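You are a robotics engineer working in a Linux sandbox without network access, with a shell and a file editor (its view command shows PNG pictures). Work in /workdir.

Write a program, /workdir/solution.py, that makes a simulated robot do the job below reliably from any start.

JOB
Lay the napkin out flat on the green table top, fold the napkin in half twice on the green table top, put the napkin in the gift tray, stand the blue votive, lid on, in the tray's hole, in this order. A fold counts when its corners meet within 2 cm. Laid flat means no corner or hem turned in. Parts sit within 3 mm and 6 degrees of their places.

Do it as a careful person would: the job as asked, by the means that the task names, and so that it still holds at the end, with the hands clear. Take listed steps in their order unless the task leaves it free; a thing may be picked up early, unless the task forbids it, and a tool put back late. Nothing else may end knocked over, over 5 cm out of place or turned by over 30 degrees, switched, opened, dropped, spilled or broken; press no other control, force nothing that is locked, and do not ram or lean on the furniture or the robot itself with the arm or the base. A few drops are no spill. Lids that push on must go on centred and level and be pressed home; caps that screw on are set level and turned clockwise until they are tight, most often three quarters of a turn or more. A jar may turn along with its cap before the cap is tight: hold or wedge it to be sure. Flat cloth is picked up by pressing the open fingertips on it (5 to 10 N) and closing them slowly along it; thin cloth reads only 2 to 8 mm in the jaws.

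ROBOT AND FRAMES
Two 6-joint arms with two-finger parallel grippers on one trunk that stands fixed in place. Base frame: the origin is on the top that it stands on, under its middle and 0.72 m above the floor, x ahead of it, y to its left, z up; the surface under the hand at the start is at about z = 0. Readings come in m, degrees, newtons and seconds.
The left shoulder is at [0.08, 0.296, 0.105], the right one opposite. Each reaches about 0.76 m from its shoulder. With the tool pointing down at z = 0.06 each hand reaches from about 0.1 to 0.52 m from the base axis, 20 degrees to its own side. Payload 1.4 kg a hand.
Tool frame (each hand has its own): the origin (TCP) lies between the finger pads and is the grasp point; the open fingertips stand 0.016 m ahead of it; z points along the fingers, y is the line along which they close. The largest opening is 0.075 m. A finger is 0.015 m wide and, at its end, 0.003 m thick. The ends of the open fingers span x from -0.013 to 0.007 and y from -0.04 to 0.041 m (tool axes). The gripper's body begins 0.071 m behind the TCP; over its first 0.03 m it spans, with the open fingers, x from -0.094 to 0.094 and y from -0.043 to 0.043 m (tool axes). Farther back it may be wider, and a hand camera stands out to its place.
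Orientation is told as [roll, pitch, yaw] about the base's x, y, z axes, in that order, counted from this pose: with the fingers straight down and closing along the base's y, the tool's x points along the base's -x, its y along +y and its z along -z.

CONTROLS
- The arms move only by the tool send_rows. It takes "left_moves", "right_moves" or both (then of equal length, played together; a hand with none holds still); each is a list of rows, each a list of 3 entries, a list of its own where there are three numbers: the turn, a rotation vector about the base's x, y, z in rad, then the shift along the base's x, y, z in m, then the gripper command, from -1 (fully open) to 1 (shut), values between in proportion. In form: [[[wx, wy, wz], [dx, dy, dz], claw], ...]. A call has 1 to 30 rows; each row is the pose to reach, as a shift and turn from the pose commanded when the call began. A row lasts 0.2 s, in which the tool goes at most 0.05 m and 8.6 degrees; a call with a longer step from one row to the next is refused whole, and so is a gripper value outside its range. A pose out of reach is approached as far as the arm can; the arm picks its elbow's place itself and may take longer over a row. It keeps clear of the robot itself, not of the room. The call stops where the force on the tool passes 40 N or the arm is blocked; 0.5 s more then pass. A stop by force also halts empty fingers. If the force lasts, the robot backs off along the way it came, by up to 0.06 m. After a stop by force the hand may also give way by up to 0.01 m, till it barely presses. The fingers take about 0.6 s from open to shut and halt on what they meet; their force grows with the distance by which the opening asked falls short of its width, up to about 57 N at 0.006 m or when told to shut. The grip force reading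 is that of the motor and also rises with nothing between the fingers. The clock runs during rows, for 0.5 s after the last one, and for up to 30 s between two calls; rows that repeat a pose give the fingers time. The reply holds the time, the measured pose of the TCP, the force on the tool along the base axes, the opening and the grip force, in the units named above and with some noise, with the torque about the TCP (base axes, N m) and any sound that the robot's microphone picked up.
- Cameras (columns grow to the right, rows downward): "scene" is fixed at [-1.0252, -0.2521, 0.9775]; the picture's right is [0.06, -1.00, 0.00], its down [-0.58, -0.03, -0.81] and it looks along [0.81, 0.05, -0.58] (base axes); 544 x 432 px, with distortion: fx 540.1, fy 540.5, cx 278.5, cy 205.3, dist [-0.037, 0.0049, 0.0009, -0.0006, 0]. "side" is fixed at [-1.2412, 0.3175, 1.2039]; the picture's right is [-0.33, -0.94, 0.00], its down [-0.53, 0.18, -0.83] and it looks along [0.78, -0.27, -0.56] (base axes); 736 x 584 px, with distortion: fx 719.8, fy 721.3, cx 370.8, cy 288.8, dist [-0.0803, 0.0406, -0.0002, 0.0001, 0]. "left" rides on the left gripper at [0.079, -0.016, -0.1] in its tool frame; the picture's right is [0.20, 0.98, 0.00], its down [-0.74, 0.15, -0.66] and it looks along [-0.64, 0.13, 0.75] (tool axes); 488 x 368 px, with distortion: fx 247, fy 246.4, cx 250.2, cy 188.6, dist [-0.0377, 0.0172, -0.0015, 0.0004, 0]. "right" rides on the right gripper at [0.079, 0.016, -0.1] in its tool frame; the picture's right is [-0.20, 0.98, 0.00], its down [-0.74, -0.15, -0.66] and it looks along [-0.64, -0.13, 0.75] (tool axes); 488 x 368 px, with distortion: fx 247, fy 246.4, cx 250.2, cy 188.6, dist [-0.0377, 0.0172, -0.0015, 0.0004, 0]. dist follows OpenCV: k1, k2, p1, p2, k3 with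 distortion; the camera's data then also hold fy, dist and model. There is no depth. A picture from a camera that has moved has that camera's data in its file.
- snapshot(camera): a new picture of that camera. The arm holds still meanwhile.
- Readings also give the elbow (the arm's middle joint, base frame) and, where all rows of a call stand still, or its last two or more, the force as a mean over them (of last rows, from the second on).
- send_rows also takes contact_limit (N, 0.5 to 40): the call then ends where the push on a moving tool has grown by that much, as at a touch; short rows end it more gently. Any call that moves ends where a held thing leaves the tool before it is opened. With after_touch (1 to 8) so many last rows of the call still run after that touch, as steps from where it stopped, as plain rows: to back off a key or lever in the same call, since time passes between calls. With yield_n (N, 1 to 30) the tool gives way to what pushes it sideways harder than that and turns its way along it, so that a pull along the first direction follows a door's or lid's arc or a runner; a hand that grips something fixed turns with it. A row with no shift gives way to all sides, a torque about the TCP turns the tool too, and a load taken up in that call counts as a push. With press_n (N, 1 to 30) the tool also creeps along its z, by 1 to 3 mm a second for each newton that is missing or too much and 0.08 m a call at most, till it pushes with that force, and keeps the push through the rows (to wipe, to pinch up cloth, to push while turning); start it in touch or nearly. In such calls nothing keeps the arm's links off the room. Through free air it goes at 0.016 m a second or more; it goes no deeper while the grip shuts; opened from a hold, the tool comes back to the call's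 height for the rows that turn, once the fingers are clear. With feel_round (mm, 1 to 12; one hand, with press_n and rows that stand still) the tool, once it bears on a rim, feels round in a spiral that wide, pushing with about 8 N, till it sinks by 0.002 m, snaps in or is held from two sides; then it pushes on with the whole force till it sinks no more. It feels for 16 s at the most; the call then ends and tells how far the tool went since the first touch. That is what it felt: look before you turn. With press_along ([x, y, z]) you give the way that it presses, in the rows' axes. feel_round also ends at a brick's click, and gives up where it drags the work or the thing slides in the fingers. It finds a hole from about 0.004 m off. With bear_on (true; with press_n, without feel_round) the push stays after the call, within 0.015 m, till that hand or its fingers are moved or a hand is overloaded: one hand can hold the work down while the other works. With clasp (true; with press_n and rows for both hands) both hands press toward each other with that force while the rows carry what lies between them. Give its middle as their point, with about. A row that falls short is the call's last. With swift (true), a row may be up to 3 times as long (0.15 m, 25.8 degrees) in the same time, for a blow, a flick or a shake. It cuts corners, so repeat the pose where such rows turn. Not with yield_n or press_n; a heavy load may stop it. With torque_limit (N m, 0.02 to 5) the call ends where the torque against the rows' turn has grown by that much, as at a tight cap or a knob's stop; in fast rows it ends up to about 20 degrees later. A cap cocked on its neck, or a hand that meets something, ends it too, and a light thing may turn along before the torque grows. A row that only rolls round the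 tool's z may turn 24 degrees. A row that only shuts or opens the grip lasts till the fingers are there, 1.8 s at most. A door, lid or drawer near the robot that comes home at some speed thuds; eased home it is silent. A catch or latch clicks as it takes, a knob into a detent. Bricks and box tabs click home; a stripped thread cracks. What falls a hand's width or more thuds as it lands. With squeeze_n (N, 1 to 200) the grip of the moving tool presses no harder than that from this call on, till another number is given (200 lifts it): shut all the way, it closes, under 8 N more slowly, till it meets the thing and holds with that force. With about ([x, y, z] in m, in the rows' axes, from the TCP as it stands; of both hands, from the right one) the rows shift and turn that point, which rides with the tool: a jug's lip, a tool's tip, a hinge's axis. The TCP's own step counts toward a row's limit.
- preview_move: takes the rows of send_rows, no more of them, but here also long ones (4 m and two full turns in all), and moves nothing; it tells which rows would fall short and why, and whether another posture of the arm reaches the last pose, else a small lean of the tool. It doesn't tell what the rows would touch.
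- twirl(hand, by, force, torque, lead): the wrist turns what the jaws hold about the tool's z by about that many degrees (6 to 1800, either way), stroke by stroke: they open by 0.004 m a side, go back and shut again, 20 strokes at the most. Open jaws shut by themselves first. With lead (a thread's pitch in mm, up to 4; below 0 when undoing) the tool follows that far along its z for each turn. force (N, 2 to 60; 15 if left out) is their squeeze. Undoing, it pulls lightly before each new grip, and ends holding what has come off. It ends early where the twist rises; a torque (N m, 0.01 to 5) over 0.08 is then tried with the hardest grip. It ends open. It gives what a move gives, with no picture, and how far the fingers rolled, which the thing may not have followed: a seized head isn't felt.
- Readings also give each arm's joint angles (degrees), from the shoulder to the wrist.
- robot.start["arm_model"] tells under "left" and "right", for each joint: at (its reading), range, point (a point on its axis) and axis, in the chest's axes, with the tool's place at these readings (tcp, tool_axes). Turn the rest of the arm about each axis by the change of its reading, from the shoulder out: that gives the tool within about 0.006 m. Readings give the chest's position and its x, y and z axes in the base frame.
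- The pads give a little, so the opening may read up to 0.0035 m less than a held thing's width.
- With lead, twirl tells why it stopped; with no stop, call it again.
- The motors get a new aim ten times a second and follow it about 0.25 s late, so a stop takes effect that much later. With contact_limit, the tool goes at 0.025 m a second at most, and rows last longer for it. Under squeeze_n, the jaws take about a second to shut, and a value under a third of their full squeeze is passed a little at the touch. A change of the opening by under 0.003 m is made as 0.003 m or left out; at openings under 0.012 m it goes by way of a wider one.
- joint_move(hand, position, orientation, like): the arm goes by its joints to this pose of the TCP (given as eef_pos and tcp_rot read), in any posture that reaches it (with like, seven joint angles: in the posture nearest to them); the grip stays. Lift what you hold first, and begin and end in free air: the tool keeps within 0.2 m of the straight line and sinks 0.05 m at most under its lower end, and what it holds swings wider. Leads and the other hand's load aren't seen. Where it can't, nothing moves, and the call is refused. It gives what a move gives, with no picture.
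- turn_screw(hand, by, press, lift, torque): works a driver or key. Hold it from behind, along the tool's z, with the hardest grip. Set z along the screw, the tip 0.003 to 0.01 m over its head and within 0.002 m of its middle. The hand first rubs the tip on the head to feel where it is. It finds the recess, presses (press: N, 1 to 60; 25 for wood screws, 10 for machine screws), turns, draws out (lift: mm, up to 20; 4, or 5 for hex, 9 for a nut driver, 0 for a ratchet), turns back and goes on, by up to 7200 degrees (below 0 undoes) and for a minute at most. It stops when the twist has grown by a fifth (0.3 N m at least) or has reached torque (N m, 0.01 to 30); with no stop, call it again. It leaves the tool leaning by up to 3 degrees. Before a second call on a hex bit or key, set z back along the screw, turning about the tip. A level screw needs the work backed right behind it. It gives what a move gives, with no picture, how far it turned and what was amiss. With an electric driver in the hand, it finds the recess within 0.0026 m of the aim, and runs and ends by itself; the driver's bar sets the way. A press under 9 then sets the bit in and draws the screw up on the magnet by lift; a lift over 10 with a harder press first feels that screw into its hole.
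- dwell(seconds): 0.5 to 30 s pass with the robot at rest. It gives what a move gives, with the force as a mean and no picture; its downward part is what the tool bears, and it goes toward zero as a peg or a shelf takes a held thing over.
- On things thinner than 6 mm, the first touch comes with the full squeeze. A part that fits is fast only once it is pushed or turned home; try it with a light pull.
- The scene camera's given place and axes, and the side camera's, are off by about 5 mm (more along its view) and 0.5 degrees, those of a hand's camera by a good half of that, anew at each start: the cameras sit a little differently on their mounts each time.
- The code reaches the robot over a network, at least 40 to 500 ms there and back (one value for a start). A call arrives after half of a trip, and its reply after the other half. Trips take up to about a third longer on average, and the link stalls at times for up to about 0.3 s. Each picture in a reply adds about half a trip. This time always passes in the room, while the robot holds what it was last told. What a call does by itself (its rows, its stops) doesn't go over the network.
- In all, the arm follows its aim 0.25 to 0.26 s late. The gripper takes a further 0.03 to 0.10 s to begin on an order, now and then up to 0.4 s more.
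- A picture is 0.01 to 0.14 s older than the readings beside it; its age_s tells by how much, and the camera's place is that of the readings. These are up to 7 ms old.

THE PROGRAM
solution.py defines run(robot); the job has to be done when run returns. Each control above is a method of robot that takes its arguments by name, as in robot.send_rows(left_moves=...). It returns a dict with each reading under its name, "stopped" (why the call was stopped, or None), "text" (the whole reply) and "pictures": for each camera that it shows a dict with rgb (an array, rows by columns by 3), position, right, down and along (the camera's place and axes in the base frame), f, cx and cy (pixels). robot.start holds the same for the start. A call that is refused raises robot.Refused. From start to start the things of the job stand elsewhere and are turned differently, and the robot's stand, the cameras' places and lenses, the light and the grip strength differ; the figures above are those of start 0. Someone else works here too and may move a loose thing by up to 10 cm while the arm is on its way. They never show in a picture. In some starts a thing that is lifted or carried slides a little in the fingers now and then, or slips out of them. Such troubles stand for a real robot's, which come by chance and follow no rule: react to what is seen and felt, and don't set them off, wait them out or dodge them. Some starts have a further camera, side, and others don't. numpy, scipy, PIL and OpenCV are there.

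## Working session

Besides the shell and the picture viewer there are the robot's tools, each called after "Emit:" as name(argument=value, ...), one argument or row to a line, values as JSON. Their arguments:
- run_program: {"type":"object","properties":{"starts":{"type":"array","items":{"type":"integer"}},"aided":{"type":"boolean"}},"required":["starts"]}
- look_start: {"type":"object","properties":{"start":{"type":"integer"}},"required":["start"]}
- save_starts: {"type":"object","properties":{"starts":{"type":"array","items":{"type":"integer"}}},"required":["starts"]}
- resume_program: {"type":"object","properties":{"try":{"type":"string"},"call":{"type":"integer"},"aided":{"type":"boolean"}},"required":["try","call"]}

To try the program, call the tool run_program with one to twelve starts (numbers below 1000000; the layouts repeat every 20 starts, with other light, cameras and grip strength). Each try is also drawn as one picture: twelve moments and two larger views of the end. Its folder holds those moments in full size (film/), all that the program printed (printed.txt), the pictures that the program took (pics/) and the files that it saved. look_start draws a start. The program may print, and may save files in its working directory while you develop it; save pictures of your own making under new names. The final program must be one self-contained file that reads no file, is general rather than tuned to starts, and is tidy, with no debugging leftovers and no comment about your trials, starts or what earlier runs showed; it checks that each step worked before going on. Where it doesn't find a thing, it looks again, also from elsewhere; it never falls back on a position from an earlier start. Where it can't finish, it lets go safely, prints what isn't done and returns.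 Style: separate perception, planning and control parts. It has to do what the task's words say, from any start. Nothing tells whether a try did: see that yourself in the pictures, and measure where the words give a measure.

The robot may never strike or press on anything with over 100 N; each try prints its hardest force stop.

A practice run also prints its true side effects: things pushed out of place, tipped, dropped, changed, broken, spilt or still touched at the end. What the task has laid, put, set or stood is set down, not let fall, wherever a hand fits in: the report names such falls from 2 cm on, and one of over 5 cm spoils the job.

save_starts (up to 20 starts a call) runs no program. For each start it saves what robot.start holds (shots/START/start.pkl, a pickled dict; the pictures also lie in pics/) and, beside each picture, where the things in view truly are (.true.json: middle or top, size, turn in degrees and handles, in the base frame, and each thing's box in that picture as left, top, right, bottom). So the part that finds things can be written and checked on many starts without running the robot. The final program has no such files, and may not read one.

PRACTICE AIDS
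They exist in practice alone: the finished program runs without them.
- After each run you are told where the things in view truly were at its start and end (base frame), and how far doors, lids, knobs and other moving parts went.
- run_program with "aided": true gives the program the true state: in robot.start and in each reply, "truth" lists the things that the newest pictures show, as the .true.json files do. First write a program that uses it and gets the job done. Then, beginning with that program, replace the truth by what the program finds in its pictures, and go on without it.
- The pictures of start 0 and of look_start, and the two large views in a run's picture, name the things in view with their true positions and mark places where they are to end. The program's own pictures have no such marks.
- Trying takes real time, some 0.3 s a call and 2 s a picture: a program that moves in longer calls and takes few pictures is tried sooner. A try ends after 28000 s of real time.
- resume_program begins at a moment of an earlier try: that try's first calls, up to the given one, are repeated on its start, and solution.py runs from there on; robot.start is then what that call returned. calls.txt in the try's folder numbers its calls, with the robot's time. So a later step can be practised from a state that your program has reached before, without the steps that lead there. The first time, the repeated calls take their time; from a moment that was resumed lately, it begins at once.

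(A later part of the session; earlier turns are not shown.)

```bash
cd /workdir; cat src/i_cloth.py src/j_grip.py
```

```text
SIDE = 0.312                             # the napkin
STRIPE_PERIOD, STRIPE_WIDTH = 0.039, 0.0097


class TopView:
    """A picture laid onto a level plane, one cell a millimetre; x runs along the columns."""

    CELL = 0.001

    def __init__(self, view, centre, reach, z=0.001):
        self.view, self.z = view, z
        self.origin = np.asarray(centre[:2], float) - reach
        steps = np.arange(0, 2 * reach, self.CELL)
        self.points = np.dstack(np.meshgrid(steps + self.origin[0], steps + self.origin[1], [z]))
        self.pixels = view.project(self.points).astype(np.float32)
        self.seen = view.shows(self.pixels)
        self.red, self.blue, self.light = (self.layer(x) for x in (view.colours.red, view.colours.blue, view.colours.light))

    def layer(self, image):
        return cv2.remap(image, self.pixels, None, cv2.INTER_LINEAR)

    def at(self, layer, xy):
        return sample_at(layer.astype(np.float32, copy=False), (np.asarray(xy) - self.origin) / self.CELL)

    def outline(self, mask):
        """The mask's outer contours, anticlockwise, with points a millimetre apart."""
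        loops = []
        for contour in cv2.findContours(mask.astype(np.uint8), cv2.RETR_EXTERNAL, cv2.CHAIN_APPROX_NONE)[0]:
            if len(contour) > 40:
                points = ndimage.gaussian_filter1d(contour[::-1, 0] * self.CELL + self.origin, 1.2, axis=0, mode="wrap")
                arc = np.r_[0, np.cumsum(np.linalg.norm(np.diff(points, axis=0), axis=1))]
                even = np.arange(0, arc[-1], self.CELL)
                loops.append(np.c_[np.interp(even, arc, points[:, 0]), np.interp(even, arc, points[:, 1])])
        return loops


class Corner:
    """A pointed place of the cloth's outline. `sides` are the directions of its two edges, the
    cloth lying to the left of the first; `score` tells how much it looks like a corner of the napkin."""

    def __init__(self, point, sides, score, hem=None, hemmed_side=None, eye=None):
        self.point, self.sides, self.score = point, sides, score
        self.hem, self.hemmed_side = hem, hemmed_side     # white hem or not; the side that the stripes run along
        self.eye = eye

    @property
    def inward(self):
        return unit(self.sides.sum(0))


class ClothView(TopView):
    """The napkin in one picture."""

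    def __init__(self, view, centre, reach, open_table, z=0.001):
        super().__init__(view, centre, reach, z)
        self.seen &= open_table(self.points, view.place)
        self._mend_clipping()
        orange = (self.red > 0.5) & (self.blue > -0.45 * self.red) & self.seen
        orange = cv2.morphologyEx(orange.astype(np.uint8), cv2.MORPH_OPEN, np.ones((3, 3), np.uint8))
        near = cv2.distanceTransform(1 - orange, cv2.DIST_L2, 3) < 0.016 / self.CELL
        self.cloth = ndimage.binary_opening((self.red > 0.135) & near & self.seen, iterations=2)
        self.table = self.seen & (self.red < 0.135)
        self.area = self.cloth.sum() * self.CELL ** 2

    def _mend_clipping(self):
        """Where the picture clips, white stripes lose their hue, and glare on the table looks like them."""
        level = self.layer(self.view.colours.brightest)
        disc = cv2.getStructuringElement(cv2.MORPH_ELLIPSE, (17, 17))
        glare = cv2.morphologyEx(((level > 226) & (self.red < 0.3)).astype(np.uint8), cv2.MORPH_OPEN, disc)
        glare = ndimage.binary_dilation(glare, iterations=6) & (self.red < 0.3)
        self.red = np.where(glare, 0.0, np.maximum(self.red, 0.25 * np.clip((level - 226) / 20, 0, 1))).astype(np.float32)

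    def grain(self):
        """The stripes' direction, as complex numbers with four times its angle, so that along and across are alike."""
        slope = sum(ndimage.gaussian_filter(self.red, 1.5, order) * part for order, part in (((0, 1), 1), ((1, 0), 1j)))
        return slope ** 4 / (np.abs(slope) ** 2 + 1e-12) * ndimage.binary_erosion(self.cloth, iterations=6)

    def edge_line(self, points):
        """A point and the direction of the line through a piece of outline, and how far the piece strays from it."""
        along = unit(points[-1] - points[0])
        outward, steps = np.array([along[1], -along[0]]), np.arange(-0.005, 0.0041, 0.0005)
        points = points + half_way(self.at(self.red, points[:, None] + steps[:, None] * outward), steps)[:, None] * outward
        middle = points.mean(0)
        direction = np.linalg.svd(points - middle, full_matrices=False)[2][0]
        direction *= np.sign(direction @ along)
        return middle, direction, float(np.std((points - middle) @ left_of(direction)))

    def corners(self):
        found = []
        for loop in self.outline(self.cloth):
            ahead, behind = np.roll(loop, -11, 0) - loop, np.roll(loop, 11, 0) - loop
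            angle = (np.arctan2(behind[:, 1], behind[:, 0]) - np.arctan2(ahead[:, 1], ahead[:, 0])) % (2 * np.pi)
            for i in np.nonzero((angle == ndimage.minimum_filter1d(angle, 21, mode="wrap")) & (angle < np.radians(135)))[0]:
                around = np.roll(loop, 30 - i, 0)[:61]
                outside = loop[i] + 0.006 * np.array([heading(a) for a in np.linspace(0, 6.28, 12)])
                if len(around) == 61 and self.at(self.seen, outside).min() > 0.5:
                    found.append(self._judge(around))
        return sorted(found, key=lambda c: -c.score)

    def _judge(self, around):
        """The corner at the middle of 61 points of outline."""
        (a, first, stray_a), (b, second, stray_b) = self.edge_line(around[35:50]), self.edge_line(around[11:26])
        sides, apex = np.array([first, -second]), around[30]
        angle = (bearing(sides[1]) - bearing(sides[0])) % (2 * np.pi)
        point = apex
        if np.radians(50) < angle < np.radians(140):
            point = crossing(a, first, b, second)
        blunt = max((apex - point) @ unit(sides.sum(0)) - 0.003, 0.0)
        if blunt > 0.003:
            point = apex
        steps = np.arange(0.003, 0.046, 0.0015)
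        u, v = np.meshgrid(steps, steps, indexing="ij")
        patch = point + u[..., None] * sides[0] + v[..., None] * sides[1]
        red = self.at(self.red, patch)
        whiteness = np.clip((np.percentile(red, 75) * 0.93 - red) / 0.36, 0, 1)
        weight = np.exp(-(u * u + v * v) / (2 * 0.02 ** 2)) * self.at(self.seen, patch)
        missing = np.average(red < 0.135, weights=weight + 1e-9)
        fits = []
        for hemmed_side, depth in enumerate((v, u)):
            for hem in (True, False):
                phase = wrap((depth if hem else -depth) - STRIPE_WIDTH / 2, STRIPE_PERIOD)
                phase = np.where(hem | (depth > STRIPE_WIDTH), phase, 1.0)
                white = np.clip((STRIPE_WIDTH / 2 - np.abs(phase)) / 0.004 + 0.5, 0, 1)
                fits.append((np.average(np.abs(white - whiteness), weights=weight + 1e-9), hem, hemmed_side))
        misfit, hem, hemmed_side = min(fits)
        faults = np.array([(angle - np.pi / 2) / np.radians(14), blunt / 0.002, max(stray_a, stray_b) / 0.0009,
                           misfit / 0.2, missing / 0.2])
        corner = Corner(point, sides, float(1 / (1 + 0.25 * faults @ faults) ** 2), hem, hemmed_side, self.view.place)
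        corner.faults = faults
        return corner


class ClothMap:
    """The napkin as several pictures show it together."""

    def __init__(self, centre, reach, open_table):
        self.centre, self.reach, self.open_table = centre, reach, open_table
        self.views = []

    def add(self, view):
        latest = ClothView(view, self.centre, self.reach, self.open_table)
        self.views.append(latest)
        self.table = np.any([v.table for v in self.views], axis=0)
        self.cloth = np.any([v.cloth for v in self.views], axis=0) & ~self.table
        if self.cloth.any():
            self.cloth &= largest_part(ndimage.binary_dilation(self.cloth, iterations=25))
        self.points = latest.points[self.cloth]
        self.area = self.cloth.sum() * latest.CELL ** 2

    def unseen_rim(self):
        """Points next to the cloth that no picture has shown yet."""
        grid = self.views[0]
        rim = ndimage.binary_dilation(self.cloth, iterations=10) & ~np.any([v.seen for v in self.views], axis=0)
        points = grid.points[rim]
        return points[self.open_table(points, np.array([0.2, 0.0, 1.0]))]

    def corners(self):
        """All pictures' corners, best first, each only once."""
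        kept = []
        for corner in sorted((c for v in self.views for c in v.corners()), key=lambda c: -c.score):
            if all(np.linalg.norm(corner.point - k.point) > 0.014 for k in kept):
                kept.append(corner)
        return kept

    @property
    def squarish(self):
        return self.area > 0.68 * SIDE ** 2 and self.rectangle()[1] > 0.78

    def square_corners(self):
        """The four corners of a napkin that lies nearly open, judged also by how well they fill out its quadrangle."""
        box, points, seen, found = self.quadrangle(), self.points[:, :2], self.corners(), []
        for i, vertex in enumerate(box):
            sides = np.array([unit(box[(i + 1) % 4] - vertex), unit(box[i - 1] - vertex)])
            depth = (points - vertex) @ unit(sides.sum(0))
            tip = points[depth < depth.min() + 0.002].mean(0)
            fill = 1 / (1 + (max(depth.min(), 0.0) / 0.012) ** 2)
            near = [c for c in seen if np.linalg.norm(c.point - tip) < 0.014 or c.score > 0.5 and np.linalg.norm(c.point - vertex) < 0.07]
            if near and near[0].score > 0.5:
                found.append(near[0])
            else:
                found.append(Corner(tip, sides, fill * (0.5 + 0.6 * (near[0].score if near else 0.0))))
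        return found

    def edge_likeness(self, start, end):
        """From 0 to 1: whether the cloth lies to the left of that line, with its stripes along or across it."""
        along = unit(end - start)
        share, depth = ((self.views[0].points[..., :2] - start) @ direction for direction in (along, left_of(along)))
        band = self.cloth & (depth > 0.0) & (depth < 0.05) & (share > 0.0) & (share < np.linalg.norm(end - start))
        grain = np.concatenate([view.grain()[band] for view in self.views])
        square = np.real(grain.sum() * np.exp(-4j * bearing(along))) / (np.abs(grain).sum() + 1e-9)
        return np.interp(square, [-0.5, 0.3], [0.4, 1.0]) * np.mean(depth[self.cloth] > -0.02) ** 1.5

    def edge_from(self, corner, side):
        """The outline from a corner on, along one of its sides, for as long as it leads away from it."""
        loops = self.views[0].outline(self.cloth)
        if not loops:
            return np.zeros((0, 2))
        loop = min(loops, key=lambda points: np.linalg.norm(points - corner.point, axis=1).min())[::1 - 2 * side]
        points = np.roll(loop, -np.argmin(np.linalg.norm(loop - corner.point, axis=1)), 0)[:340]
        distance = np.linalg.norm(points - corner.point, axis=1)
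        astray = np.nonzero((np.maximum.accumulate(distance) > distance + 0.006)
                            | (distance < 0.8 * np.arange(len(points)) * TopView.CELL - 0.012))[0]
        return points[:astray[0]] if len(astray) else points

    def has_moved(self, view, tolerance):
        """Whether a new picture shows bare table well inside the cloth's outline."""
        inside = cv2.distanceTransform(self.cloth.astype(np.uint8), cv2.DIST_L2, 3) > tolerance / TopView.CELL
        seen = ClothView(view, self.centre, self.reach, self.open_table)
        steep = np.linalg.norm(seen.points - view.place, axis=-1) < 1.7 * view.place[2]
        return np.sum(inside & steep & seen.table) > 300

    def rectangle(self):
        """The smallest rectangle round the cloth: its corners, anticlockwise, and the share that the cloth fills."""
        box = cv2.boxPoints(cv2.minAreaRect(self.points[:, :2].astype(np.float32) * 1000)).astype(float) / 1000
        box = box[np.argsort([bearing(p - box.mean(0)) for p in box])]
        return box, self.area / np.prod(np.linalg.norm(box[1:3] - box[:2], axis=1) + TopView.CELL)

    def quadrangle(self):
        """Where the lines along the cloth's four sides meet: near right, far right, far left, near left."""
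        box, outline = self.rectangle()[0], np.vstack(self.views[0].outline(self.cloth))
        lines = []
        for start, end in zip(box, np.roll(box, -1, 0)):
            along = unit(end - start)
            share, depth = (outline - start) @ along / np.linalg.norm(end - start), (outline - start) @ left_of(along)
            points = outline[(np.abs(share - 0.5) < 0.42) & (depth < 0.04)]
            line = cv2.fitLine(points.astype(np.float32) * 1000, cv2.DIST_L1, 0, 0.01, 0.01)[:, 0] if len(points) > 40 else None
            lines.append((start, along) if line is None else (line[2:] / 1000, line[:2].astype(float)))
        return np.array([crossing(*lines[i - 1], *lines[i]) for i in range(4)])
YAWS = np.radians(np.arange(0, 360, 15))


class Pinch:
    """How a hand pinches up cloth: it comes down at `place` and shifts by `gather` while it shuts.
    `corner` is the corner of the cloth that it is aimed at, if any."""

    def __init__(self, place, axes, opening, gather=(0.0, 0.0), corner=None):
        self.place, self.axes, self.opening = np.array(place[:2]), axes, opening
        self.gather, self.corner = np.array(gather), corner

    def bolder(self):
        """The same pinch, wider and farther into the cloth."""
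        return Pinch(self.place + 0.3 * self.gather, self.axes, self.opening + 0.007, self.gather)


class Hold:
    """A place to pinch the cloth: the point where two edges meet, and the direction half way between them.
    The cloth will be pulled taut from there along `line`; `care` tells how much it matters to close along that."""

    OPENING = 0.036

    def __init__(self, point, inward, line, care=0.0, margin=0.014, corner=None):
        self.point, self.inward, self.line = np.array(point[:2]), inward, line
        self.care, self.margin, self.corner = care, margin, corner
        self.normals = np.array([heading(inward - np.pi / 4), heading(inward + np.pi / 4)])

    @classmethod
    def at_corner(cls, corner, side):
        return cls(corner.point, bearing(corner.inward), bearing(corner.sides[side]), 2.5, 0.009, corner)

    def moved(self, point, angle):
        return Hold(point, self.inward + angle, self.line + angle, 0.0, self.margin)

    def gather(self, yaw):
        """How the hand moves while it shuts, so that neither finger pulls at the rest of the cloth."""
        closing = np.stack([-np.sin(yaw), np.cos(yaw)], -1)
        return self.OPENING / 2 * np.abs(closing @ self.normals.T) @ self.normals

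    def open_place(self, yaw):
        return self.point + self.margin * self.normals.sum(0) + self.gather(yaw)

    def pinch(self, axes):
        yaw = yaw_of(axes)
        return Pinch(self.open_place(yaw), axes, self.OPENING, self.gather(yaw), self.corner)


class Grips:
    """The postures in which a hand has both fingertips on the table at a hold, cheapest first."""

    LEANS = np.radians([0, 8, -8, 16, -16, 24, -24, 31, -31, 38, -38, 45, -45])
    OFF_FOOT = 0.163

    def __init__(self, arm, hold):
        self.yaws = YAWS + hold.line
        index, leans = (x.ravel() for x in np.meshgrid(np.arange(len(YAWS)), self.LEANS))
        axes = turn(self.yaws[index, None] * UP) @ TOOL_DOWN @ turn(leans[:, None] * [0.0, 1.0, 0.0])
        places = hold.open_place(self.yaws[index])
        q, reached = arm.reach(np.c_[places, np.full(len(index), 0.004)], axes)
        clearance = arm.clearance(q, None)
        costs = (leans / np.radians(28)) ** 2 + hold.care * np.cos(YAWS[index]) ** 2
        costs += 0.3 * (q[:, 5] / np.radians(100)) ** 4 + 40 * np.maximum(0.01 - clearance, 0)
        reached &= np.linalg.norm(places - 0.06 * axes[:, :2, 2] - arm.chain.foot, axis=1) > self.OFF_FOOT
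        order = [i for i in np.argsort(costs) if reached[i] and clearance[i] > 0.001]
        self.q, self.axes, self.index, self.costs = q[order], axes[order], index[order], costs[order]


def paired_grips(arms, grips):
    """For each two yaws (left, right): the least cost of grips that leave room between the arms, and these grips."""
    left, right, count = grips["left"], grips["right"], len(YAWS)
    costs, choice = np.full((count, count), np.inf), np.zeros((count, count, 2), int)
    if len(left.q) and len(right.q):
        radii, a, b = arms["left"].chain.ball_radius, arms["left"].balls(left.q), arms["right"].balls(right.q)
        apart = cdist(a.reshape(-1, 3), b.reshape(-1, 3)).reshape(len(a), len(radii), len(b), len(radii))
        room = (apart - radii[:, None, None] - radii).min((1, 3)) - Arm.NEIGHBOUR_MARGIN - 0.02
        total = np.where(room > 0, left.costs[:, None] + right.costs + 15 * np.maximum(0.02 - room, 0), np.inf)
        i, j = np.unravel_index(np.argsort(-total, axis=None), total.shape)
        costs[left.index[i], right.index[j]], choice[left.index[i], right.index[j]] = total[i, j], np.c_[i, j]
    return costs, choice


class Carry:
    """Pinches that take the cloth at `holds` and lay it down at `goals`, each hand turning with it.
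    `cost` is infinite if there are none."""

    TWIST_COST = 0.4        # for a hand that turns one step more or less than the cloth

    def __init__(self, arms, holds, goals):
        self.turns = {h: goals[h].line - holds[h].line for h in HANDS}
        take, lay = ({h: Grips(arms[h], places[h]) for h in HANDS} for places in (holds, goals))
        (take_costs, take_choice), (lay_costs, lay_choice) = paired_grips(arms, take), paired_grips(arms, lay)
        for axis, hand in enumerate(HANDS):
            start, end = arms[hand].facing(holds[hand].point), arms[hand].facing(goals[hand].point)
            wound_up = np.abs(wrap(take[hand].yaws - start) + self.turns[hand] + start - end) > np.radians(170)
            np.moveaxis(take_costs, axis, 0)[wound_up] = np.inf
        twists = list(itertools.product((0, -1, 1, -2, 2), repeat=2))
        totals = np.array([take_costs + np.roll(lay_costs, np.negative(t), (0, 1)) + self.TWIST_COST * np.dot(t, t)
                           for t in twists])
        twist, *first = np.unravel_index(np.argmin(totals), totals.shape)
        self.cost = float(totals.min())
        if np.isfinite(self.cost):
            last = (np.array(first) + twists[twist]) % len(YAWS)
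            self.take = {h: holds[h].pinch(take[h].axes[i]) for h, i in zip(HANDS, take_choice[tuple(first)])}
            self.lay = {h: goals[h].pinch(lay[h].axes[i]) for h, i in zip(HANDS, lay_choice[tuple(last)])}
```

```bash
cd /workdir; cat src/k_flatplan.py src/k_foldplan.py
```

```text
class Lay:
    """A way to lay the cloth down: the held edge runs along y through `point`, with that share of it on the first
    hold's side, and the rest trails from it away from the robot (`trail` 1) or toward it (-1)."""

    def __init__(self, point, share, trail, worth=1.0):
        self.point, self.share, self.trail, self.worth = np.array(point), share, trail, worth
        self.line, self.hands = -trail * np.pi / 2, HANDS[::trail]

    def places(self, width):
        return [self.point + (s - self.share) * width * heading(self.line) for s in (0, 1)]


NEAR_LAY, FAR_LAY = Lay([0.064, 0.0], 0.5, 1), Lay([0.34, 0.0], 0.5, -1, 0.6)       # between the mast and the sill
HEAP_LAY = Lay([0.315, 0.0], 0.5, -1, 0.6)
CORNER_LAYS = Lay([0.064, 0.125], 0, 1), Lay([0.064, -0.125], 1, 1)       # the side at the held corner stays in reach


class Spread:
    """Two holds on one edge, the cloth lying to the left of the way from the first to the second. They are at most
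    `widest` apart on the cloth, and `whole` if they are surely the edge's ends. `promise` tells what spreading them will do."""

    def __init__(self, holds, widest, promise, lays, whole=False):
        self.holds, self.widest, self.promise, self.lays, self.whole = holds, widest, promise, lays, whole
        self.carry = self.lay = None

    def plan(self, arms):
        """Chooses how to lay the cloth down and how to hold it; returns the worth of that."""
        line, best = bearing(self.holds[1].point - self.holds[0].point), 0.0
        for lay in self.lays:
            swing = wrap(lay.line - line)
            if abs(swing) < np.radians(115) and lay.worth > best:
                goals = [hold.moved(place, swing + wrap(line + back - hold.line))
                         for hold, place, back in zip(self.holds, lay.places(self.widest), (0.0, np.pi))]
                carry = Carry(arms, dict(zip(lay.hands, self.holds)), dict(zip(lay.hands, goals)))
                worth = lay.worth / (1 + 0.03 * carry.cost)
                if worth > best:
                    best, self.carry, self.lay = worth, carry, lay
        return self.promise * best

    def region(self):
        """Points all over where the cloth will lie."""
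        first, second = self.lay.places(min(self.widest, SIDE) + 0.04)
        return np.array([at_height(first + (second - first) * a + [self.lay.trail * SIDE * b, 0.0], 0.0)
                         for a in np.linspace(0, 1, 5) for b in np.linspace(0, 1, 5) if a in (0, 1) or b in (0, 0.5, 1)])


class Hang:
    """The way of the two hands that hold a spread, from their `aims` on the table up and down again."""

    FARTHEST = 0.38        # hanging cloth stays in front of the sill

    def __init__(self, spread, arms, aims):
        self.arms, self.carry, self.trail = arms, spread.carry, np.array([spread.lay.trail, 0.0])
        self.points, self.yaws = {h: aims[h][0] for h in HANDS}, {h: yaw_of(aims[h][1]) for h in HANDS}
        left, right = (self.carry.lay[h].place + self.carry.lay[h].gather for h in HANDS)
        self.taken, self.laid, self.end = (self.points["left"] - self.points["right"])[:2], left - right, (left + right) / 2
        self.widest = np.linalg.norm(self.laid) + 0.028
        self.gap = min(np.linalg.norm(self.taken), self.widest)
        self.top = 0.31 if spread.whole else 0.33       # a corner may hang lower than a side is long
        self.over = np.array([0.21, self.end[1]])

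    def stage(self, centre, z, gap=None, done=1.0):
        """The hands that share of the way through their turn; one that would be too far swings round the other."""
        gap = gap or self.gap
        across = gap * heading(bearing(self.taken) + done * wrap(bearing(self.laid) - bearing(self.taken)))
        places = {h: centre + SIGN[h] * across / 2 for h in HANDS}
        near, far = sorted(HANDS, key=lambda h: places[h][0])
        places[near][0] = np.clip(places[near][0], 0.07, self.FARTHEST)
        ahead = min(abs(across[0]), self.FARTHEST - places[near][0])
        places[far] = places[near] + [ahead, SIGN[far] * np.sign(across[1]) * np.sqrt(gap ** 2 - ahead ** 2)]
        back = wrap(bearing(places["left"] - places["right"]) - bearing(across))
        return {h: Move.easy(self.arms[h], at_height(places[h], z), self.yaws[h] + done * self.carry.turns[h] + back) for h in HANDS}

    def lift(self):
        middle = (self.points["left"] + self.points["right"])[:2] / 2
        return [{h: Move(self.points[h] + UP * 0.04) for h in HANDS}, self.stage((2 * middle + self.over) / 3, 0.15, done=0.35),
                self.stage((middle + 2 * self.over) / 3, 0.24, done=0.7), self.stage(self.over, self.top)]

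    def stretched(self):
        return self.stage(self.over, self.top, self.widest)

    def shake(self):
        return [self.stage(self.over + [x, 0.0], self.top + z) for x, z in [(0.04, 0.02), (-0.04, 0.0)] * 3]

    def ready(self):
        return self.stage(np.array([0.228 if self.trail[0] > 0 else 0.07, self.end[1]]), self.top)

    def lay(self):
        """Stages and speeds. Toward the wall the hem is tossed out under the sill, so that it is drawn back taut."""
        if self.trail[0] > 0:
            way = [(0.36, self.top, 0.34), (0.36, self.top - 0.005, 0.17), (0.355, 0.09 + self.top / 2, 0.4)]
        else:
            way = [(0.036, self.top - 0.025, 0.1), (0.08, self.top - 0.06, 0.17)]
        way.append((self.end[0] + 0.044 * self.trail[0], 0.035, 0.17))
        stages = [(self.stage(np.array([x, self.end[1]]), z), speed) for x, z, speed in way]
        lowest = {h: Move(tip_over(self.end + SIGN[h] * self.gap / 2 * unit(self.laid), 0.008, p.axes), p.axes)
                  for h, p in self.carry.lay.items()}
        low = {h: Move(move.point + at_height(0.009 * self.trail, 0.008), move.axes) for h, move in lowest.items()}
        return stages + [(low, 0.17), (lowest, 0.17)]


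def hold_at_end(napkin, point, line):
    """A hold where the outline comes to an end, be that a corner or not."""
    points = napkin.points[:, :2]
    return Hold(point, bearing(points[np.linalg.norm(points - point, axis=1) < 0.05].mean(0) - point), line, care=1.0)


def outermost(napkin, direction, line):
    """A hold at the end of the cloth that lies farthest in that direction."""
    return hold_at_end(napkin, napkin.points[np.argmax(napkin.points[:, :2] @ heading(direction)), :2], line)


def corner_spreads(napkin, corners):
    """Spreads by two corners that may be neighbours: they lay the napkin out."""
    for a, b in itertools.permutations(corners, 2):
        apart, line = np.linalg.norm(b.point - a.point), bearing(b.point - a.point)
        holds = Hold.at_corner(a, 0), Hold.at_corner(b, 1)
        askew = max(abs(wrap(holds[0].line - line)), abs(wrap(holds[1].line - line - np.pi)))
        if not 0.22 < apart < SIDE + 0.02 or askew > np.radians(55):
            continue
        off = np.linalg.norm(napkin.edge_from(a, 0) - b.point, axis=1)
        length = max(np.argmin(off) * TopView.CELL, apart) if off.min(initial=1.0) < 0.01 else max(apart, SIDE - 0.03)
        agree = napkin.squarish or (a.hemmed_side, b.hemmed_side) == ((0, 1) if a.hem == b.hem else (1, 0))
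        promise = (a.score * b.score) ** 0.33 * np.interp(SIDE - length, [0.0, 0.035, 0.09], [1.7, 1.1, 0.6])
        promise *= (1.0 if agree else 0.7) * napkin.edge_likeness(a.point, b.point) / (1 + 0.3 * askew)
        yield Spread(holds, SIDE, promise, [NEAR_LAY, FAR_LAY], agree and length > SIDE - 0.03)


def edge_spreads(napkin, corners):
    """Spreads by a corner and the far end of one of its edges: they bare the edge on its other side."""
    for corner, side in itertools.product(corners, (0, 1)):
        edge, sense = napkin.edge_from(corner, side), 1 - 2 * side
        end = max(edge, key=lambda point: point @ heading(bearing(corner.sides[side]) + 0.1 * sense), default=corner.point)
        apart, line = np.linalg.norm(end - corner.point), bearing(end - corner.point)
        bend = sense * wrap(line - bearing(corner.sides[side]))
        if apart > 0.21 and np.radians(-20) < bend < np.radians(36):
            holds = Hold.at_corner(corner, side), hold_at_end(napkin, end, line + np.pi)
            promise = corner.score ** 0.6 * np.interp(apart, [0.21, 0.28], [0.6, 0.9]) * (1 - (bend / np.radians(55)) ** 2)
            promise *= napkin.edge_likeness(*(corner.point, end)[::sense]) * (0.6 if napkin.squarish else 1.0)
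            yield Spread(holds[::sense], SIDE + 0.005, promise, [CORNER_LAYS[side], FAR_LAY])


def blind_spreads(napkin):
    """Spreads by the two ends of a heap: a corner then hangs lowest, and comes to lie open toward the robot."""
    for line in np.radians([90, 70, 110, 50, 130, 30, 150]):
        holds = outermost(napkin, line + np.pi, line), outermost(napkin, line, line + np.pi)
        apart = np.linalg.norm(holds[1].point - holds[0].point)
        if apart > 0.19:
            promise = (0.4 + 0.5 * min(apart, SIDE)) * np.interp(napkin.area / SIDE ** 2, [0.4, 0.7], [1.0, 0.5])
            yield Spread(holds, SIDE + 0.05, promise, [HEAP_LAY])


def best_spread(napkin, arms, tried):
    """The most promising spread that the arms can make, or None. The pairs of points in `tried` have been of little use."""
    heaped = napkin.area < 0.31 * SIDE ** 2
    corners = [c for c in (napkin.square_corners() if napkin.squarish else napkin.corners()) if c.score > (0.9 if heaped else 0.15)][:6]
    spreads = [*corner_spreads(napkin, corners), *edge_spreads(napkin, corners), *blind_spreads(napkin)]
    for spread in spreads:
        points = [hold.point for hold in spread.holds]
        spread.promise *= 0.6 ** sum(cdist(points, pair).min(1).max() < 0.05 for pair in tried)
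    best, best_worth = None, 0.08
    for spread in sorted(spreads, key=lambda s: -s.promise):
        if spread.promise > best_worth:
            worth = spread.plan(arms)
            if worth > best_worth:
                best, best_worth = spread, worth
    return best


def best_streak(napkin, arms, tried):
    """The hand and the pinch for picking the cloth up by one end, or None."""
    options = []
    for direction, (hand, arm) in itertools.product(YAWS[::3], arms.items()):
        hold = outermost(napkin, direction, direction + np.pi)
        grips = Grips(arm, hold)
        if len(grips.q):
            stale = sum(cdist([hold.point], pair).min() < 0.05 for pair in tried)
            outlying = np.linalg.norm(hold.point - napkin.points[:, :2].mean(0))
            options.append((0.2 * grips.costs[0] + stale - 5 * outlying, hand, hold.pinch(grips.axes[0])))
    return min(options, key=lambda option: option[0])[1:] if options else None
class Abreast:
    """Both hands on a line through `centre`, the left one ahead in the direction `line`, each closing across it.
    They lean `apart` (left, right), and `tilt` (left, right) makes the fingers point to the right of the line.
    With their cameras turned `inward`, hands that differ in tilt can be close together without leaning apart."""

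    def __init__(self, centre, line, z, apart=0.0, tilt=0.0, inward=False):
        self.centre, self.line, self.z, self.inward = np.array(centre), line, z, inward
        self.apart, self.tilt = (dict(zip(HANDS, np.radians(np.broadcast_to(x, 2)))) for x in (apart, tilt))

    def axes(self, hand):
        along = at_height(heading(self.line), 0.0)
        yaw = self.line - np.pi * ((hand == "left") != self.inward)
        return turn(-self.tilt[hand] * along) @ turn(SIGN[hand] * self.apart[hand] * np.cross(UP, along)) @ tool_axes(yaw)

    def move(self, hand, gap):
        return Move(at_height(self.centre + SIGN[hand] * gap / 2 * heading(self.line), self.z), self.axes(hand))


class Fold:
    """A fold made from the middle: both hands pinch the cloth on the line of the fold and lift it till its two halves
    hang side by side (`lift`), then draw it down onto the table (`lay`). The half on the trailing side ends on top."""

    def __init__(self, places, openings, apart, inward=False):
        self.centre, self.line = (places["left"] + places["right"]) / 2, bearing(places["left"] - places["right"])
        self.inward = inward
        stand = Abreast(self.centre, self.line, 0.0, apart, 0.0, inward)
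        self.pinches = {h: Pinch(places[h], stand.axes(h), opening) for h, opening in zip(HANDS, openings)}
        self.lift, self.lay, self.trail = [], [], 0.0

    def landing(self, end, trail, heights, apart, tilts):
        """The stages from where the cloth hangs free to where the fold lies at `end`."""
        self.trail = trail
        return [Abreast(end + run * heading(trail), trail + np.pi / 2, z, lean, tilt, self.inward)
                for run, z, lean, tilt in zip((0.17, 0.137, 0.022, 0.0), heights, apart, tilts)]


def first_fold(corners):
    """For the flat napkin with these corners. The strip is laid with its open side away from the robot."""
    places = {}
    for hand, near, far in (("right", *corners[:2]), ("left", *corners[:1:-1])):
        hidden = SIDE - np.linalg.norm(near - far)       # in ripples, most of them in the near half
        places[hand] = far + unit(near - far) * (SIDE / 2 - 0.003 - 0.25 * hidden)
    across = unit(places["left"] - places["right"])
    fold = Fold({h: places[h] - SIGN[h] * 0.018 * across for h in HANDS}, (0.036, 0.036), 14)
    top, *fold.lay = fold.landing(np.array([0.143, 0.0]), 0.0, (0.16, 0.125, 0.025, 0.012), (14, 14, 7, 4), (30, 26, 3, -2))
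    fold.lift = [Abreast(fold.centre, fold.line, 0.1, 14), Abreast([0.26, 0.0], (fold.line + top.line) / 2, 0.165, 14, 17), top]
    return fold


def second_fold(corners):
    """For the strip with these corners. The right hand takes its open side, and the fold is laid toward the right."""
    near, far = corners[::3].mean(0), corners[1:3].mean(0)
    across = unit(near - far)
    along = -left_of(across)
    places = {"right": far + 0.025 * across + 0.001 * along, "left": near - 0.016 * across + 0.001 * along}
    fold = Fold(places, (0.044, 0.054), (0, -4), inward=True)
    top, *fold.lay = fold.landing(np.array([0.187, -0.11]), np.radians(86), (0.17, 0.125, 0.027, 0.014), [0] * 4,
                                  ((-8, 32), (-5, 35), (0, 40), (0, 42)))
    fold.lift = [Abreast(fold.centre, fold.line, 0.09, (0, -2), (-3, 37), True), top]
    return fold


class Delivery:
    """The folded napkin's way into the tray. One hand draws it by the side that faces the tray, low enough for the
    rest to trail: first by pressing on it (`slide`), till the wrist can keep its turn all the way, then in a pinch."""

    OPENING, INSET, OFF_MIDDLE = 0.06, 0.014, 0.012

    def __init__(self, arm, corners, tray):
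        self.arm = arm
        middles = (corners + np.roll(corners, -1, 0)) / 2
        side = int(np.argmax(middles @ (tray.place[:2] - corners.mean(0))))
        along = unit(corners[(side + 1) % 4] - corners[side])
        ahead, away = -left_of(along), along * np.sign(along[0])
        self.yaw, self.start = bearing(ahead), middles[side] - self.INSET * ahead
        gather = away * self.OPENING / 2
        self.pinch = Pinch(self.start + self.OFF_MIDDLE * away - gather, tool_axes(self.yaw), self.OPENING, gather)
        self.slide = None
        if abs(wrap(self.yaw - arm.facing(self.pinch.place))) > np.radians(112):
            way = self._way(tray)
            self.slide = Pinch(self.start, tool_axes(self.yaw + np.pi), self.OPENING)
            self.slide_end = Move(at_height(arm.chain.foot + [0.19, 0.0] - 0.025 * way, 0.0), tool_axes(bearing(-way)))

    def _way(self, tray):
        """The direction in which the napkin goes into the tray."""
        return tray.axes[:2, 0] * np.sign(tray.axes[:2, 0] @ heading(self.yaw))

    def _move(self, xy, z, way):
        outreach = np.linalg.norm(xy - self.arm.chain.foot)
        return Move(at_height(xy, z), tool_axes(bearing(way), way * 2.4 * max(outreach - 0.4, 0.0)))

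    def _end(self, tray):
        way = self._way(tray)
        return tray.at(BED_MIDDLE)[:2] + 0.071 * way + self.OFF_MIDDLE * left_of(way) * np.sign(left_of(way)[0]), way

    def approach(self, tray):
        """Along the table to just before the tray."""
        end, way = self._end(tray)
        first = self.pinch.place + self.pinch.gather + 0.025 * heading(self.yaw)
        return [self._move(first, 0.03, heading(self.yaw)), self._move(end - 0.36 * way + [0.02, 0.0], 0.05, way)]

    def entry(self, tray):
        """Over the rim and down into the compartment."""
        end, way = self._end(tray)
        return [self._move(end - run * way, z, way) for run, z in ((0.278, 0.08), (0.118, 0.08), (0.038, 0.045), (0.0, 0.016))]
```

```bash
cd /workdir; cat src/m_hands.py src/p_job.py
```

```text
class Hands:
    """What the hands do with cloth."""

    PINCH_PRESS, RELEASE_PRESS, SQUEEZE = 7, 3, 52
    THINNEST, TIGHT = 0.0004, 0.0045       # openings: with any cloth, and with all layers clamped

    def __init__(self, motion, eyes):
        self.motion, self.eyes = motion, eyes

    def park(self, hand, aside=0.12, roll=0.0):
        """Takes the hand out of the other one's way, to that far outside its own foot."""
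        motion, arm = self.motion, self.motion.arms[hand]
        point = at_height(arm.chain.foot + [0.15, SIGN[hand] * aside], 0.15)
        motion.travel({hand: arm.reach(point, arm.easy_axes(point, arm.facing(point) + roll)[None])[0][0]}, FULL_OPENING)

    def holds_cloth(self, *hands):
        return all(self.THINNEST < self.motion.reading(h, "opening") < 0.02 for h in hands)

    def through(self, stages, **options):
        """Takes both hands through the stages; returns whether they got there with the cloth."""
        return (not self.motion.go({h: [stage[h] for stage in stages] for h in HANDS}, slack=0.06, **options)
                and self.holds_cloth(*HANDS))

    def press(self, moves, force, speed=0.18, **options):
        """Sets the fingers on the table just below them and plays the moves, keeping up their push."""
        motion = self.motion
        paths = motion.plan(moves, speed, least_rows=3)[0]
        motion.play({h: [(motion.aimed_joints(h), motion.opening[h])] * 5 + path for h, path in paths.items()},
                    rest=1, press_n=force, press_along=[0, 0, -1], **options)

    def hover(self, pinches):
        """Brings the open hands above their pinches."""
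        postures, neighbour = {}, None
        for hand, pinch in pinches.items():
            arm = self.motion.arms[hand]
            q, reached = arm.reach(at_height(pinch.place, 0.004), pinch.axes[None])
            postures[hand], miss = arm.follow(at_height(pinch.place, 0.07), pinch.axes, q[0], neighbour)
            neighbour = arm.balls(postures[hand])
            if not reached[0] or miss > 0.02:
                return False
        return not self.motion.travel(postures, FULL_OPENING, floor=0.06)

    def look_again(self, hand, pinch, napkin):
        """Aims the pinch anew from close by. Returns whether the cloth is still where it was."""
        view = self.eyes.picture(hand)
        if pinch.corner:
            corners = ClothView(view, pinch.corner.point, 0.08, self.eyes.open_table).corners()
            offsets = [c.point - pinch.corner.point for c in corners if c.score > 0.6 * pinch.corner.score]
            offset = min(offsets, key=np.linalg.norm, default=np.ones(2))
            if np.linalg.norm(offset) < 0.012:
                pinch.place = pinch.place + offset
                return True
        return not napkin.has_moved(view, 0.018 if napkin.area < 0.8 * SIDE ** 2 else 0.007)

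    def come_down(self, pinches, napkin):
        """Brings the open fingers down onto the cloth. With a map of the napkin, the hands look first."""
        if not self.hover(pinches) or napkin and not all(self.look_again(h, p, napkin) for h, p in pinches.items()):
            return False
        return self.touch_down(pinches)

    def touch_down(self, pinches):
        return not self.motion.go({h: [Move(tip_over(p.place, z, p.axes), p.axes, p.opening) for z in (0.02, 0.006)]
                                   for h, p in pinches.items()}, speed=0.12, least_rows=2)

    def pinch(self, pinches, napkin=None):
        """Pinches up the cloth; returns whether all the hands hold it. A hand that comes up empty tries again."""
        motion = self.motion
        down = self.come_down(pinches, napkin)
        for tries_left in (2, 1, 0):
            if not down:
                break
            self.press({h: [Move(motion.aim(h)[0] + at_height(p.gather, 0.0) * share, opening=p.opening * (1 - share))
                            for share in (0.5, 1.0)] for h, p in pinches.items()}, self.PINCH_PRESS, squeeze_n=self.SQUEEZE)
            pinches = {h: p.bolder() for h, p in pinches.items() if not self.holds_cloth(h)}
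            if not pinches:
                return True
            if tries_left:
                motion.go({h: Move(motion.aim(h)[0] + UP * 0.018, opening=0.02) for h in pinches}, least_rows=3)
                down = self.touch_down(pinches)
        return False

    def unpinch(self, pinches, wider=0.014):
        """Undoes pinches on the table, the fingers wiping the cloth back to where they took it from."""
        motion = self.motion
        self.press({h: [Move(motion.aim(h)[0] - at_height(p.gather, 0.0) * share * (1 + wider / p.opening),
                             opening=(p.opening + wider) * share) for share in (0.4, 0.7, 1.0)] for h, p in pinches.items()},
                   self.RELEASE_PRESS)

    def put_down(self, pinches):
        """Lowers whatever the hands hold to the table and lets go."""
        motion = self.motion
        shut = {h: p for h, p in pinches.items() if motion.opening[h] < 0.02}
        aims = {h: motion.aim(h) for h in shut}
        if any(point[2] > 0.02 for point, _ in aims.values()):
            middle = np.mean([point for point, _ in aims.values()], axis=0)
            shift = np.array([np.clip(middle[0] - middle[2], 0.14, 0.28) - middle[0], 0.0])
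            motion.go({h: Move.easy(motion.arms[h], at_height(point[:2] + shift, 0.012), yaw_of(axes)) for h, (point, axes) in aims.items()},
                      slack=0.06)
            motion.go({h: Move(opening=Hold.OPENING) for h in shut}, least_rows=3)
        elif shut:
            self.unpinch(shut, wider=0.004)

    def draw_out(self, hand):
        """Hangs the cloth from the one hand that holds it, draws it across the middle of the table and lets go."""
        motion, (point, axes) = self.motion, self.motion.aim(hand)
        way = [at_height(point, max(point[2], 0.12))]
        way += [[0.22, SIGN[hand] * y, z] for y, z in ((-0.14, 0.4), (0.0, 0.2), (0.13, 0.04), (0.17, 0.012))]
        if motion.go({hand: [Move.easy(motion.arms[hand], place, yaw_of(axes)) for place in way]}, speed=0.22, slack=0.06):
            return False
        return not motion.go({hand: Move(opening=Hold.OPENING)}, least_rows=3)

    def streak(self, hand, pinch, napkin):
        """Draws the cloth out from one pinch."""
        self.park(OTHER[hand])
        done = self.pinch({hand: pinch}, napkin) and self.draw_out(hand)
        self.put_down({hand: pinch})
        return done

    def spread(self, spread, napkin):
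        """Hangs the cloth from two pinches, draws it taut and lays it down. If a hand loses it, the other draws it out."""
        if self.pinch(spread.carry.take, napkin):
            hang = Hang(spread, self.motion.arms, {h: self.motion.aim(h) for h in HANDS})
            if self.hang_up(hang) and self.lay_down(hang):
                self.unpinch(spread.carry.lay)
                return True
            for hand in HANDS:
                if self.holds_cloth(hand) and not self.holds_cloth(OTHER[hand]) and self.motion.aim(hand)[0][2] > 0.06:
                    self.park(OTHER[hand])
                    self.draw_out(hand)
        self.put_down(spread.carry.take)
        return False

    def gap(self):
        return float(np.linalg.norm((self.motion.tip("left")[0] - self.motion.tip("right")[0])[:2]))

    def hang_up(self, hang):
        """Lifts the cloth and draws it taut; returns whether it hangs so."""
        if not self.through(hang.lift(), speed=0.2):
            return False
        self.through([hang.stretched()], contact_limit=7)
        hang.gap = np.clip(self.gap() - 0.003, hang.gap, hang.widest)
        return self.holds_cloth(*HANDS)

    def lay_down(self, hang):
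        """Shakes the cloth out, lets it come to rest and lays it down."""
        stages, speeds = zip(*hang.lay())
        return (self.through(hang.shake() + [hang.ready()], speed=[0.5] * 6 + [0.15], rest=5)
                and self.through(stages, speed=speeds))

    def pinch_layers(self, hand, pinch, tilted, napkin):
        """Pinches up two layers. Their loop has a flat top that would keep the jaws apart,
        so it is laid over by tilting the hand before they shut."""
        motion = self.motion
        if not self.come_down({hand: pinch}, napkin):
            return False
        self.press({hand: [Move(opening=opening) for opening in (0.6 * pinch.opening, 0.011)]}, self.PINCH_PRESS + 1)
        place = motion.aim(hand)[0]
        leaning = Move(at_height(place - 0.004 * tilted[:, 2], 0.0095), tilted)
        for _ in range(3):
            motion.go({hand: [Move(at_height(place, 0.005), pinch.axes), Move(opening=0.014), leaning, Move(opening=0.0)]},
                      squeeze_n=self.SQUEEZE)
            if motion.reading(hand, "opening") < self.TIGHT:
                break
        return self.holds_cloth(hand) and not motion.go({hand: Move(at_height(place, 0.014))})

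    def pinch_in_turn(self, fold, napkin):
        """For pinches too close for two upright hands: the right hand goes first and stays tilted out of the way."""
        tilted = Abreast(fold.centre, fold.line, 0.0, -2, 42, fold.inward).axes("right")
        self.park("left", aside=-0.02, roll=-1.6)
        return self.pinch_layers("right", fold.pinches["right"], tilted, napkin) and self.pinch({"left": fold.pinches["left"]})

    def fold(self, fold, napkin):
        """Makes the fold; returns whether the cloth was held till it lay on the table."""
        motion = self.motion
        if self.pinch_in_turn(fold, napkin) if fold.inward else self.pinch(fold.pinches, napkin):
            gap = self.gap() + (0.002 if fold.inward else 0.006)
            lift, lay = ([{h: stage.move(h, gap) for h in HANDS} for stage in stages] for stages in (fold.lift, fold.lay))
            if self.through(lift, speed=0.13, rest=2) and self.through(lay, speed=0.15):
                back = at_height(-heading(fold.trail), 0.0)
                motion.go({h: Move(motion.aim(h)[0] + 0.012 * back, opening=0.025) for h in HANDS}, least_rows=4)
                motion.go({h: [Move(motion.aim(h)[0] + 0.025 * back + UP * z) for z in (0.003, 0.06)] for h in HANDS}, speed=0.1)
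                return True
        self.put_down(fold.pinches)
        return False

    def slide(self, hand, delivery, napkin):
        """Draws the folded napkin along the table under the fingertips."""
        if self.come_down({hand: delivery.slide}, napkin):
            end = delivery.slide_end
            self.press({hand: Move(at_height(end.point, self.motion.aim(hand)[0][2]), end.axes)}, self.RELEASE_PRESS, speed=0.07)

    def deliver(self, hand, delivery, napkin, tray, find_tray):
        """Draws the folded napkin into the tray, which `find_tray` finds again on the way."""
        motion = self.motion
        if self.pinch({hand: delivery.pinch}, napkin) and not motion.go({hand: delivery.approach(tray)}, speed=0.15, rest=1):
            tray = find_tray()
            if self.holds_cloth(hand) and not motion.go({hand: delivery.entry(tray)}, speed=0.15):
                turned = yaw_of(motion.aim(hand)[1]) - delivery.yaw
                gather = turn(UP * turned)[:2, :2] @ delivery.pinch.gather
                self.unpinch({hand: Pinch(motion.aim(hand)[0], None, delivery.OPENING, gather)}, wider=0.004)
                return True
        self.put_down({hand: delivery.pinch})
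        return False
class Job:
    """The steps of the job, each checked by looking."""

    ROUNDS, TRIES = 8, 4

    def __init__(self, motion, eyes):
        self.motion, self.eyes = motion, eyes
        self.hands, self.parts = Hands(motion, eyes), Parts(motion, eyes)
        self.tray = self.votive = self.lid = None

    def survey(self, region):
        """Looks at the napkin, which is expected in that region, until its whole outline has been seen."""
        napkin = ClothMap([0.2, 0.0], 0.4, self.eyes.open_table)
        middle = region[:, 1].mean()
        targets = {h: region[SIGN[h] * (region[:, 1] - middle) > -0.03] for h in HANDS}
        for count in range(4):
            for view in self.eyes.look(targets):
                napkin.add(view)
            rim = napkin.unseen_rim()
            if napkin.area < 0.004:
                targets = {h: disc_points([0.2, SIGN[h] * (0.1 + 0.08 * count)], 0.22) for h in HANDS}
            elif len(rim) < 60:
                break
            else:
                targets = {self.parts.nearest_hand(np.median(rim, axis=0)): rim[::len(rim) // 24]}
        if napkin.area < 0.004:
            raise Unfinished("the napkin was not found")
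        return napkin

    def survey_anew(self):
        scene = ClothView(self.eyes.picture("scene"), [0.2, 0.0], 0.4, self.eyes.open_table, z=0.02)
        return self.survey(disc_points(np.median(scene.points[scene.cloth], axis=0) if scene.area > 0.002 else [0.2, 0.0], 0.17))

    @staticmethod
    def lies_flat(napkin):
        box = napkin.quadrangle()
        sides = np.linalg.norm(box - np.roll(box, 1, 0), axis=1)
        corners = [c.point for c in napkin.corners() if c.score > 0.15]
        return (napkin.area > 0.92 * SIDE ** 2 and np.all(np.abs(sides - SIDE) < 0.016) and len(corners) >= 4
                and cdist(box, corners).min(1).max() < 0.016)

    def flatten(self, napkin):
        tried = []
        for _ in range(self.ROUNDS):
            if self.lies_flat(napkin):
                break
            spread = best_spread(napkin, self.motion.arms, tried)
            streak = None if spread else best_streak(napkin, self.motion.arms, tried)
            if spread and self.hands.spread(spread, napkin):
                napkin, tried = self.survey(spread.region()), [spread.lay.places(min(spread.widest, SIDE))]
            elif streak and self.hands.streak(*streak, napkin):
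                napkin, tried = self.survey(disc_points([0.22, 0.0], 0.2)), []
            elif spread or streak:
                tried.append([hold.point for hold in spread.holds] if spread else [streak[1].place])
                napkin = self.survey_anew()
            else:
                raise Unfinished("the napkin is out of reach")
        return napkin

    def fold(self, plan, napkin):
        fold = plan(napkin.quadrangle())
        done = self.hands.fold(fold, napkin)
        end = fold.lay[-1]
        length = np.linalg.norm(fold.pinches["left"].place - fold.pinches["right"].place) + 0.06
        region = np.array([at_height(end.centre + a * length / 2 * heading(end.line) + b * heading(fold.trail), 0.0)
                           for a in np.linspace(-1, 1, 5) for b in (-0.02, 0.07, 0.16)])
        return done, self.survey(region)

    def find_tray(self):
        self.tray = self.parts.search("tray", lambda view: view.tray(), 0.15, self.tray)[0]

    def see_tray(self, view):
        self.tray = view.tray(self.tray) or view.tray() or self.tray
        return self.tray

    def put_in_tray(self, napkin):
        self.find_tray()
        hand = self.parts.nearest_hand(self.tray.place)
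        self.hands.park(OTHER[hand])
        delivery = Delivery(self.motion.arms[hand], napkin.quadrangle(), self.tray)
        if delivery.slide:
            self.hands.slide(hand, delivery, napkin)
            napkin = self.survey(disc_points(delivery.slide_end.point[:2] - 0.065 * heading(delivery.yaw), 0.12))
            self.hands.park(OTHER[hand])
            delivery = Delivery(self.motion.arms[hand], napkin.quadrangle(), self.tray)
        return self.hands.deliver(hand, delivery, napkin, self.tray, lambda: self.see_tray(self.parts.see(hand)))

    def move_part(self, shape, pose, fin_yaw, target, clear, hover, force, home):
        """Takes the lid or the votive and seats it at the place that `target` tells, from a picture or from memory.
        Returns whether it has been let go there."""
        parts, hand = self.parts, self.parts.nearest_hand(pose.place)
        cost, q = part_grip(self.motion.arms[hand], shape, pose, fin_yaw)
        held = parts.take(hand, shape, pose, q) if np.isfinite(cost) else None
        if held is None:
            return False
        for _ in range(3):
            if parts.carry(hand, shape, held, target(None), clear):
                held, place = parts.lower(hand, shape, held, target, [hover, hover])
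                if place is not None and parts.seat(hand, held, place, force, home):
                    parts.let_go(hand, shape)
                    return True
            if not parts.holds(hand, shape):
                break
        parts.set_back(hand, shape, held, pose.place)
        return False

    def lid_seat(self, view):
        found = view and (view.round_thing_near(VOTIVE, self.votive) or view.round_thing(VOTIVE))
        self.votive = found or self.votive
        return self.votive.place + UP * LID_SEAT if found or not view else None

    def hole_floor(self, view):
        hole = view and view.hole(self.see_tray(view))
        return (hole.place if hole else self.tray.at(HOLE_MIDDLE)) + UP * (TRAY_FLOOR - HOLE_MIDDLE[2])

    def put_lid_on(self):
        parts = self.parts
        for _ in range(self.TRIES):
            self.votive = parts.search("votive", lambda view: view.round_thing(VOTIVE), 0.03, self.votive)[0]
            self.lid, view = parts.search("lid", lambda view: view.round_thing(LID), 0.03, self.lid)
            if self.move_part(LID, self.lid, view.fin_yaw(self.lid), self.lid_seat, 0.088, 0.02, 10, -0.002):
                shut = parts.see(parts.nearest_hand(self.votive.place)).round_thing_near(SHUT_VOTIVE, self.votive)
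                if shut:
                    self.votive = shut
                    return
        raise Unfinished("the lid is not on the votive")

    def stand_votive(self):
        parts = self.parts
        for _ in range(self.TRIES):
            self.find_tray()
            self.votive = parts.search("votive", lambda view: view.round_thing(SHUT_VOTIVE), 0.03, self.votive)[0]
            if self.move_part(SHUT_VOTIVE, self.votive, None, self.hole_floor, 0.058, 0.036, 6, 0.005):
                view = parts.see(parts.nearest_hand(self.tray.place))
                place = self.hole_floor(None)
                standing = view.round_thing_near(SHUT_VOTIVE, Pose(place))
                if standing and np.linalg.norm(standing.place - place) < 0.01:
                    return
        raise Unfinished("the votive does not stand in the tray's hole")
```

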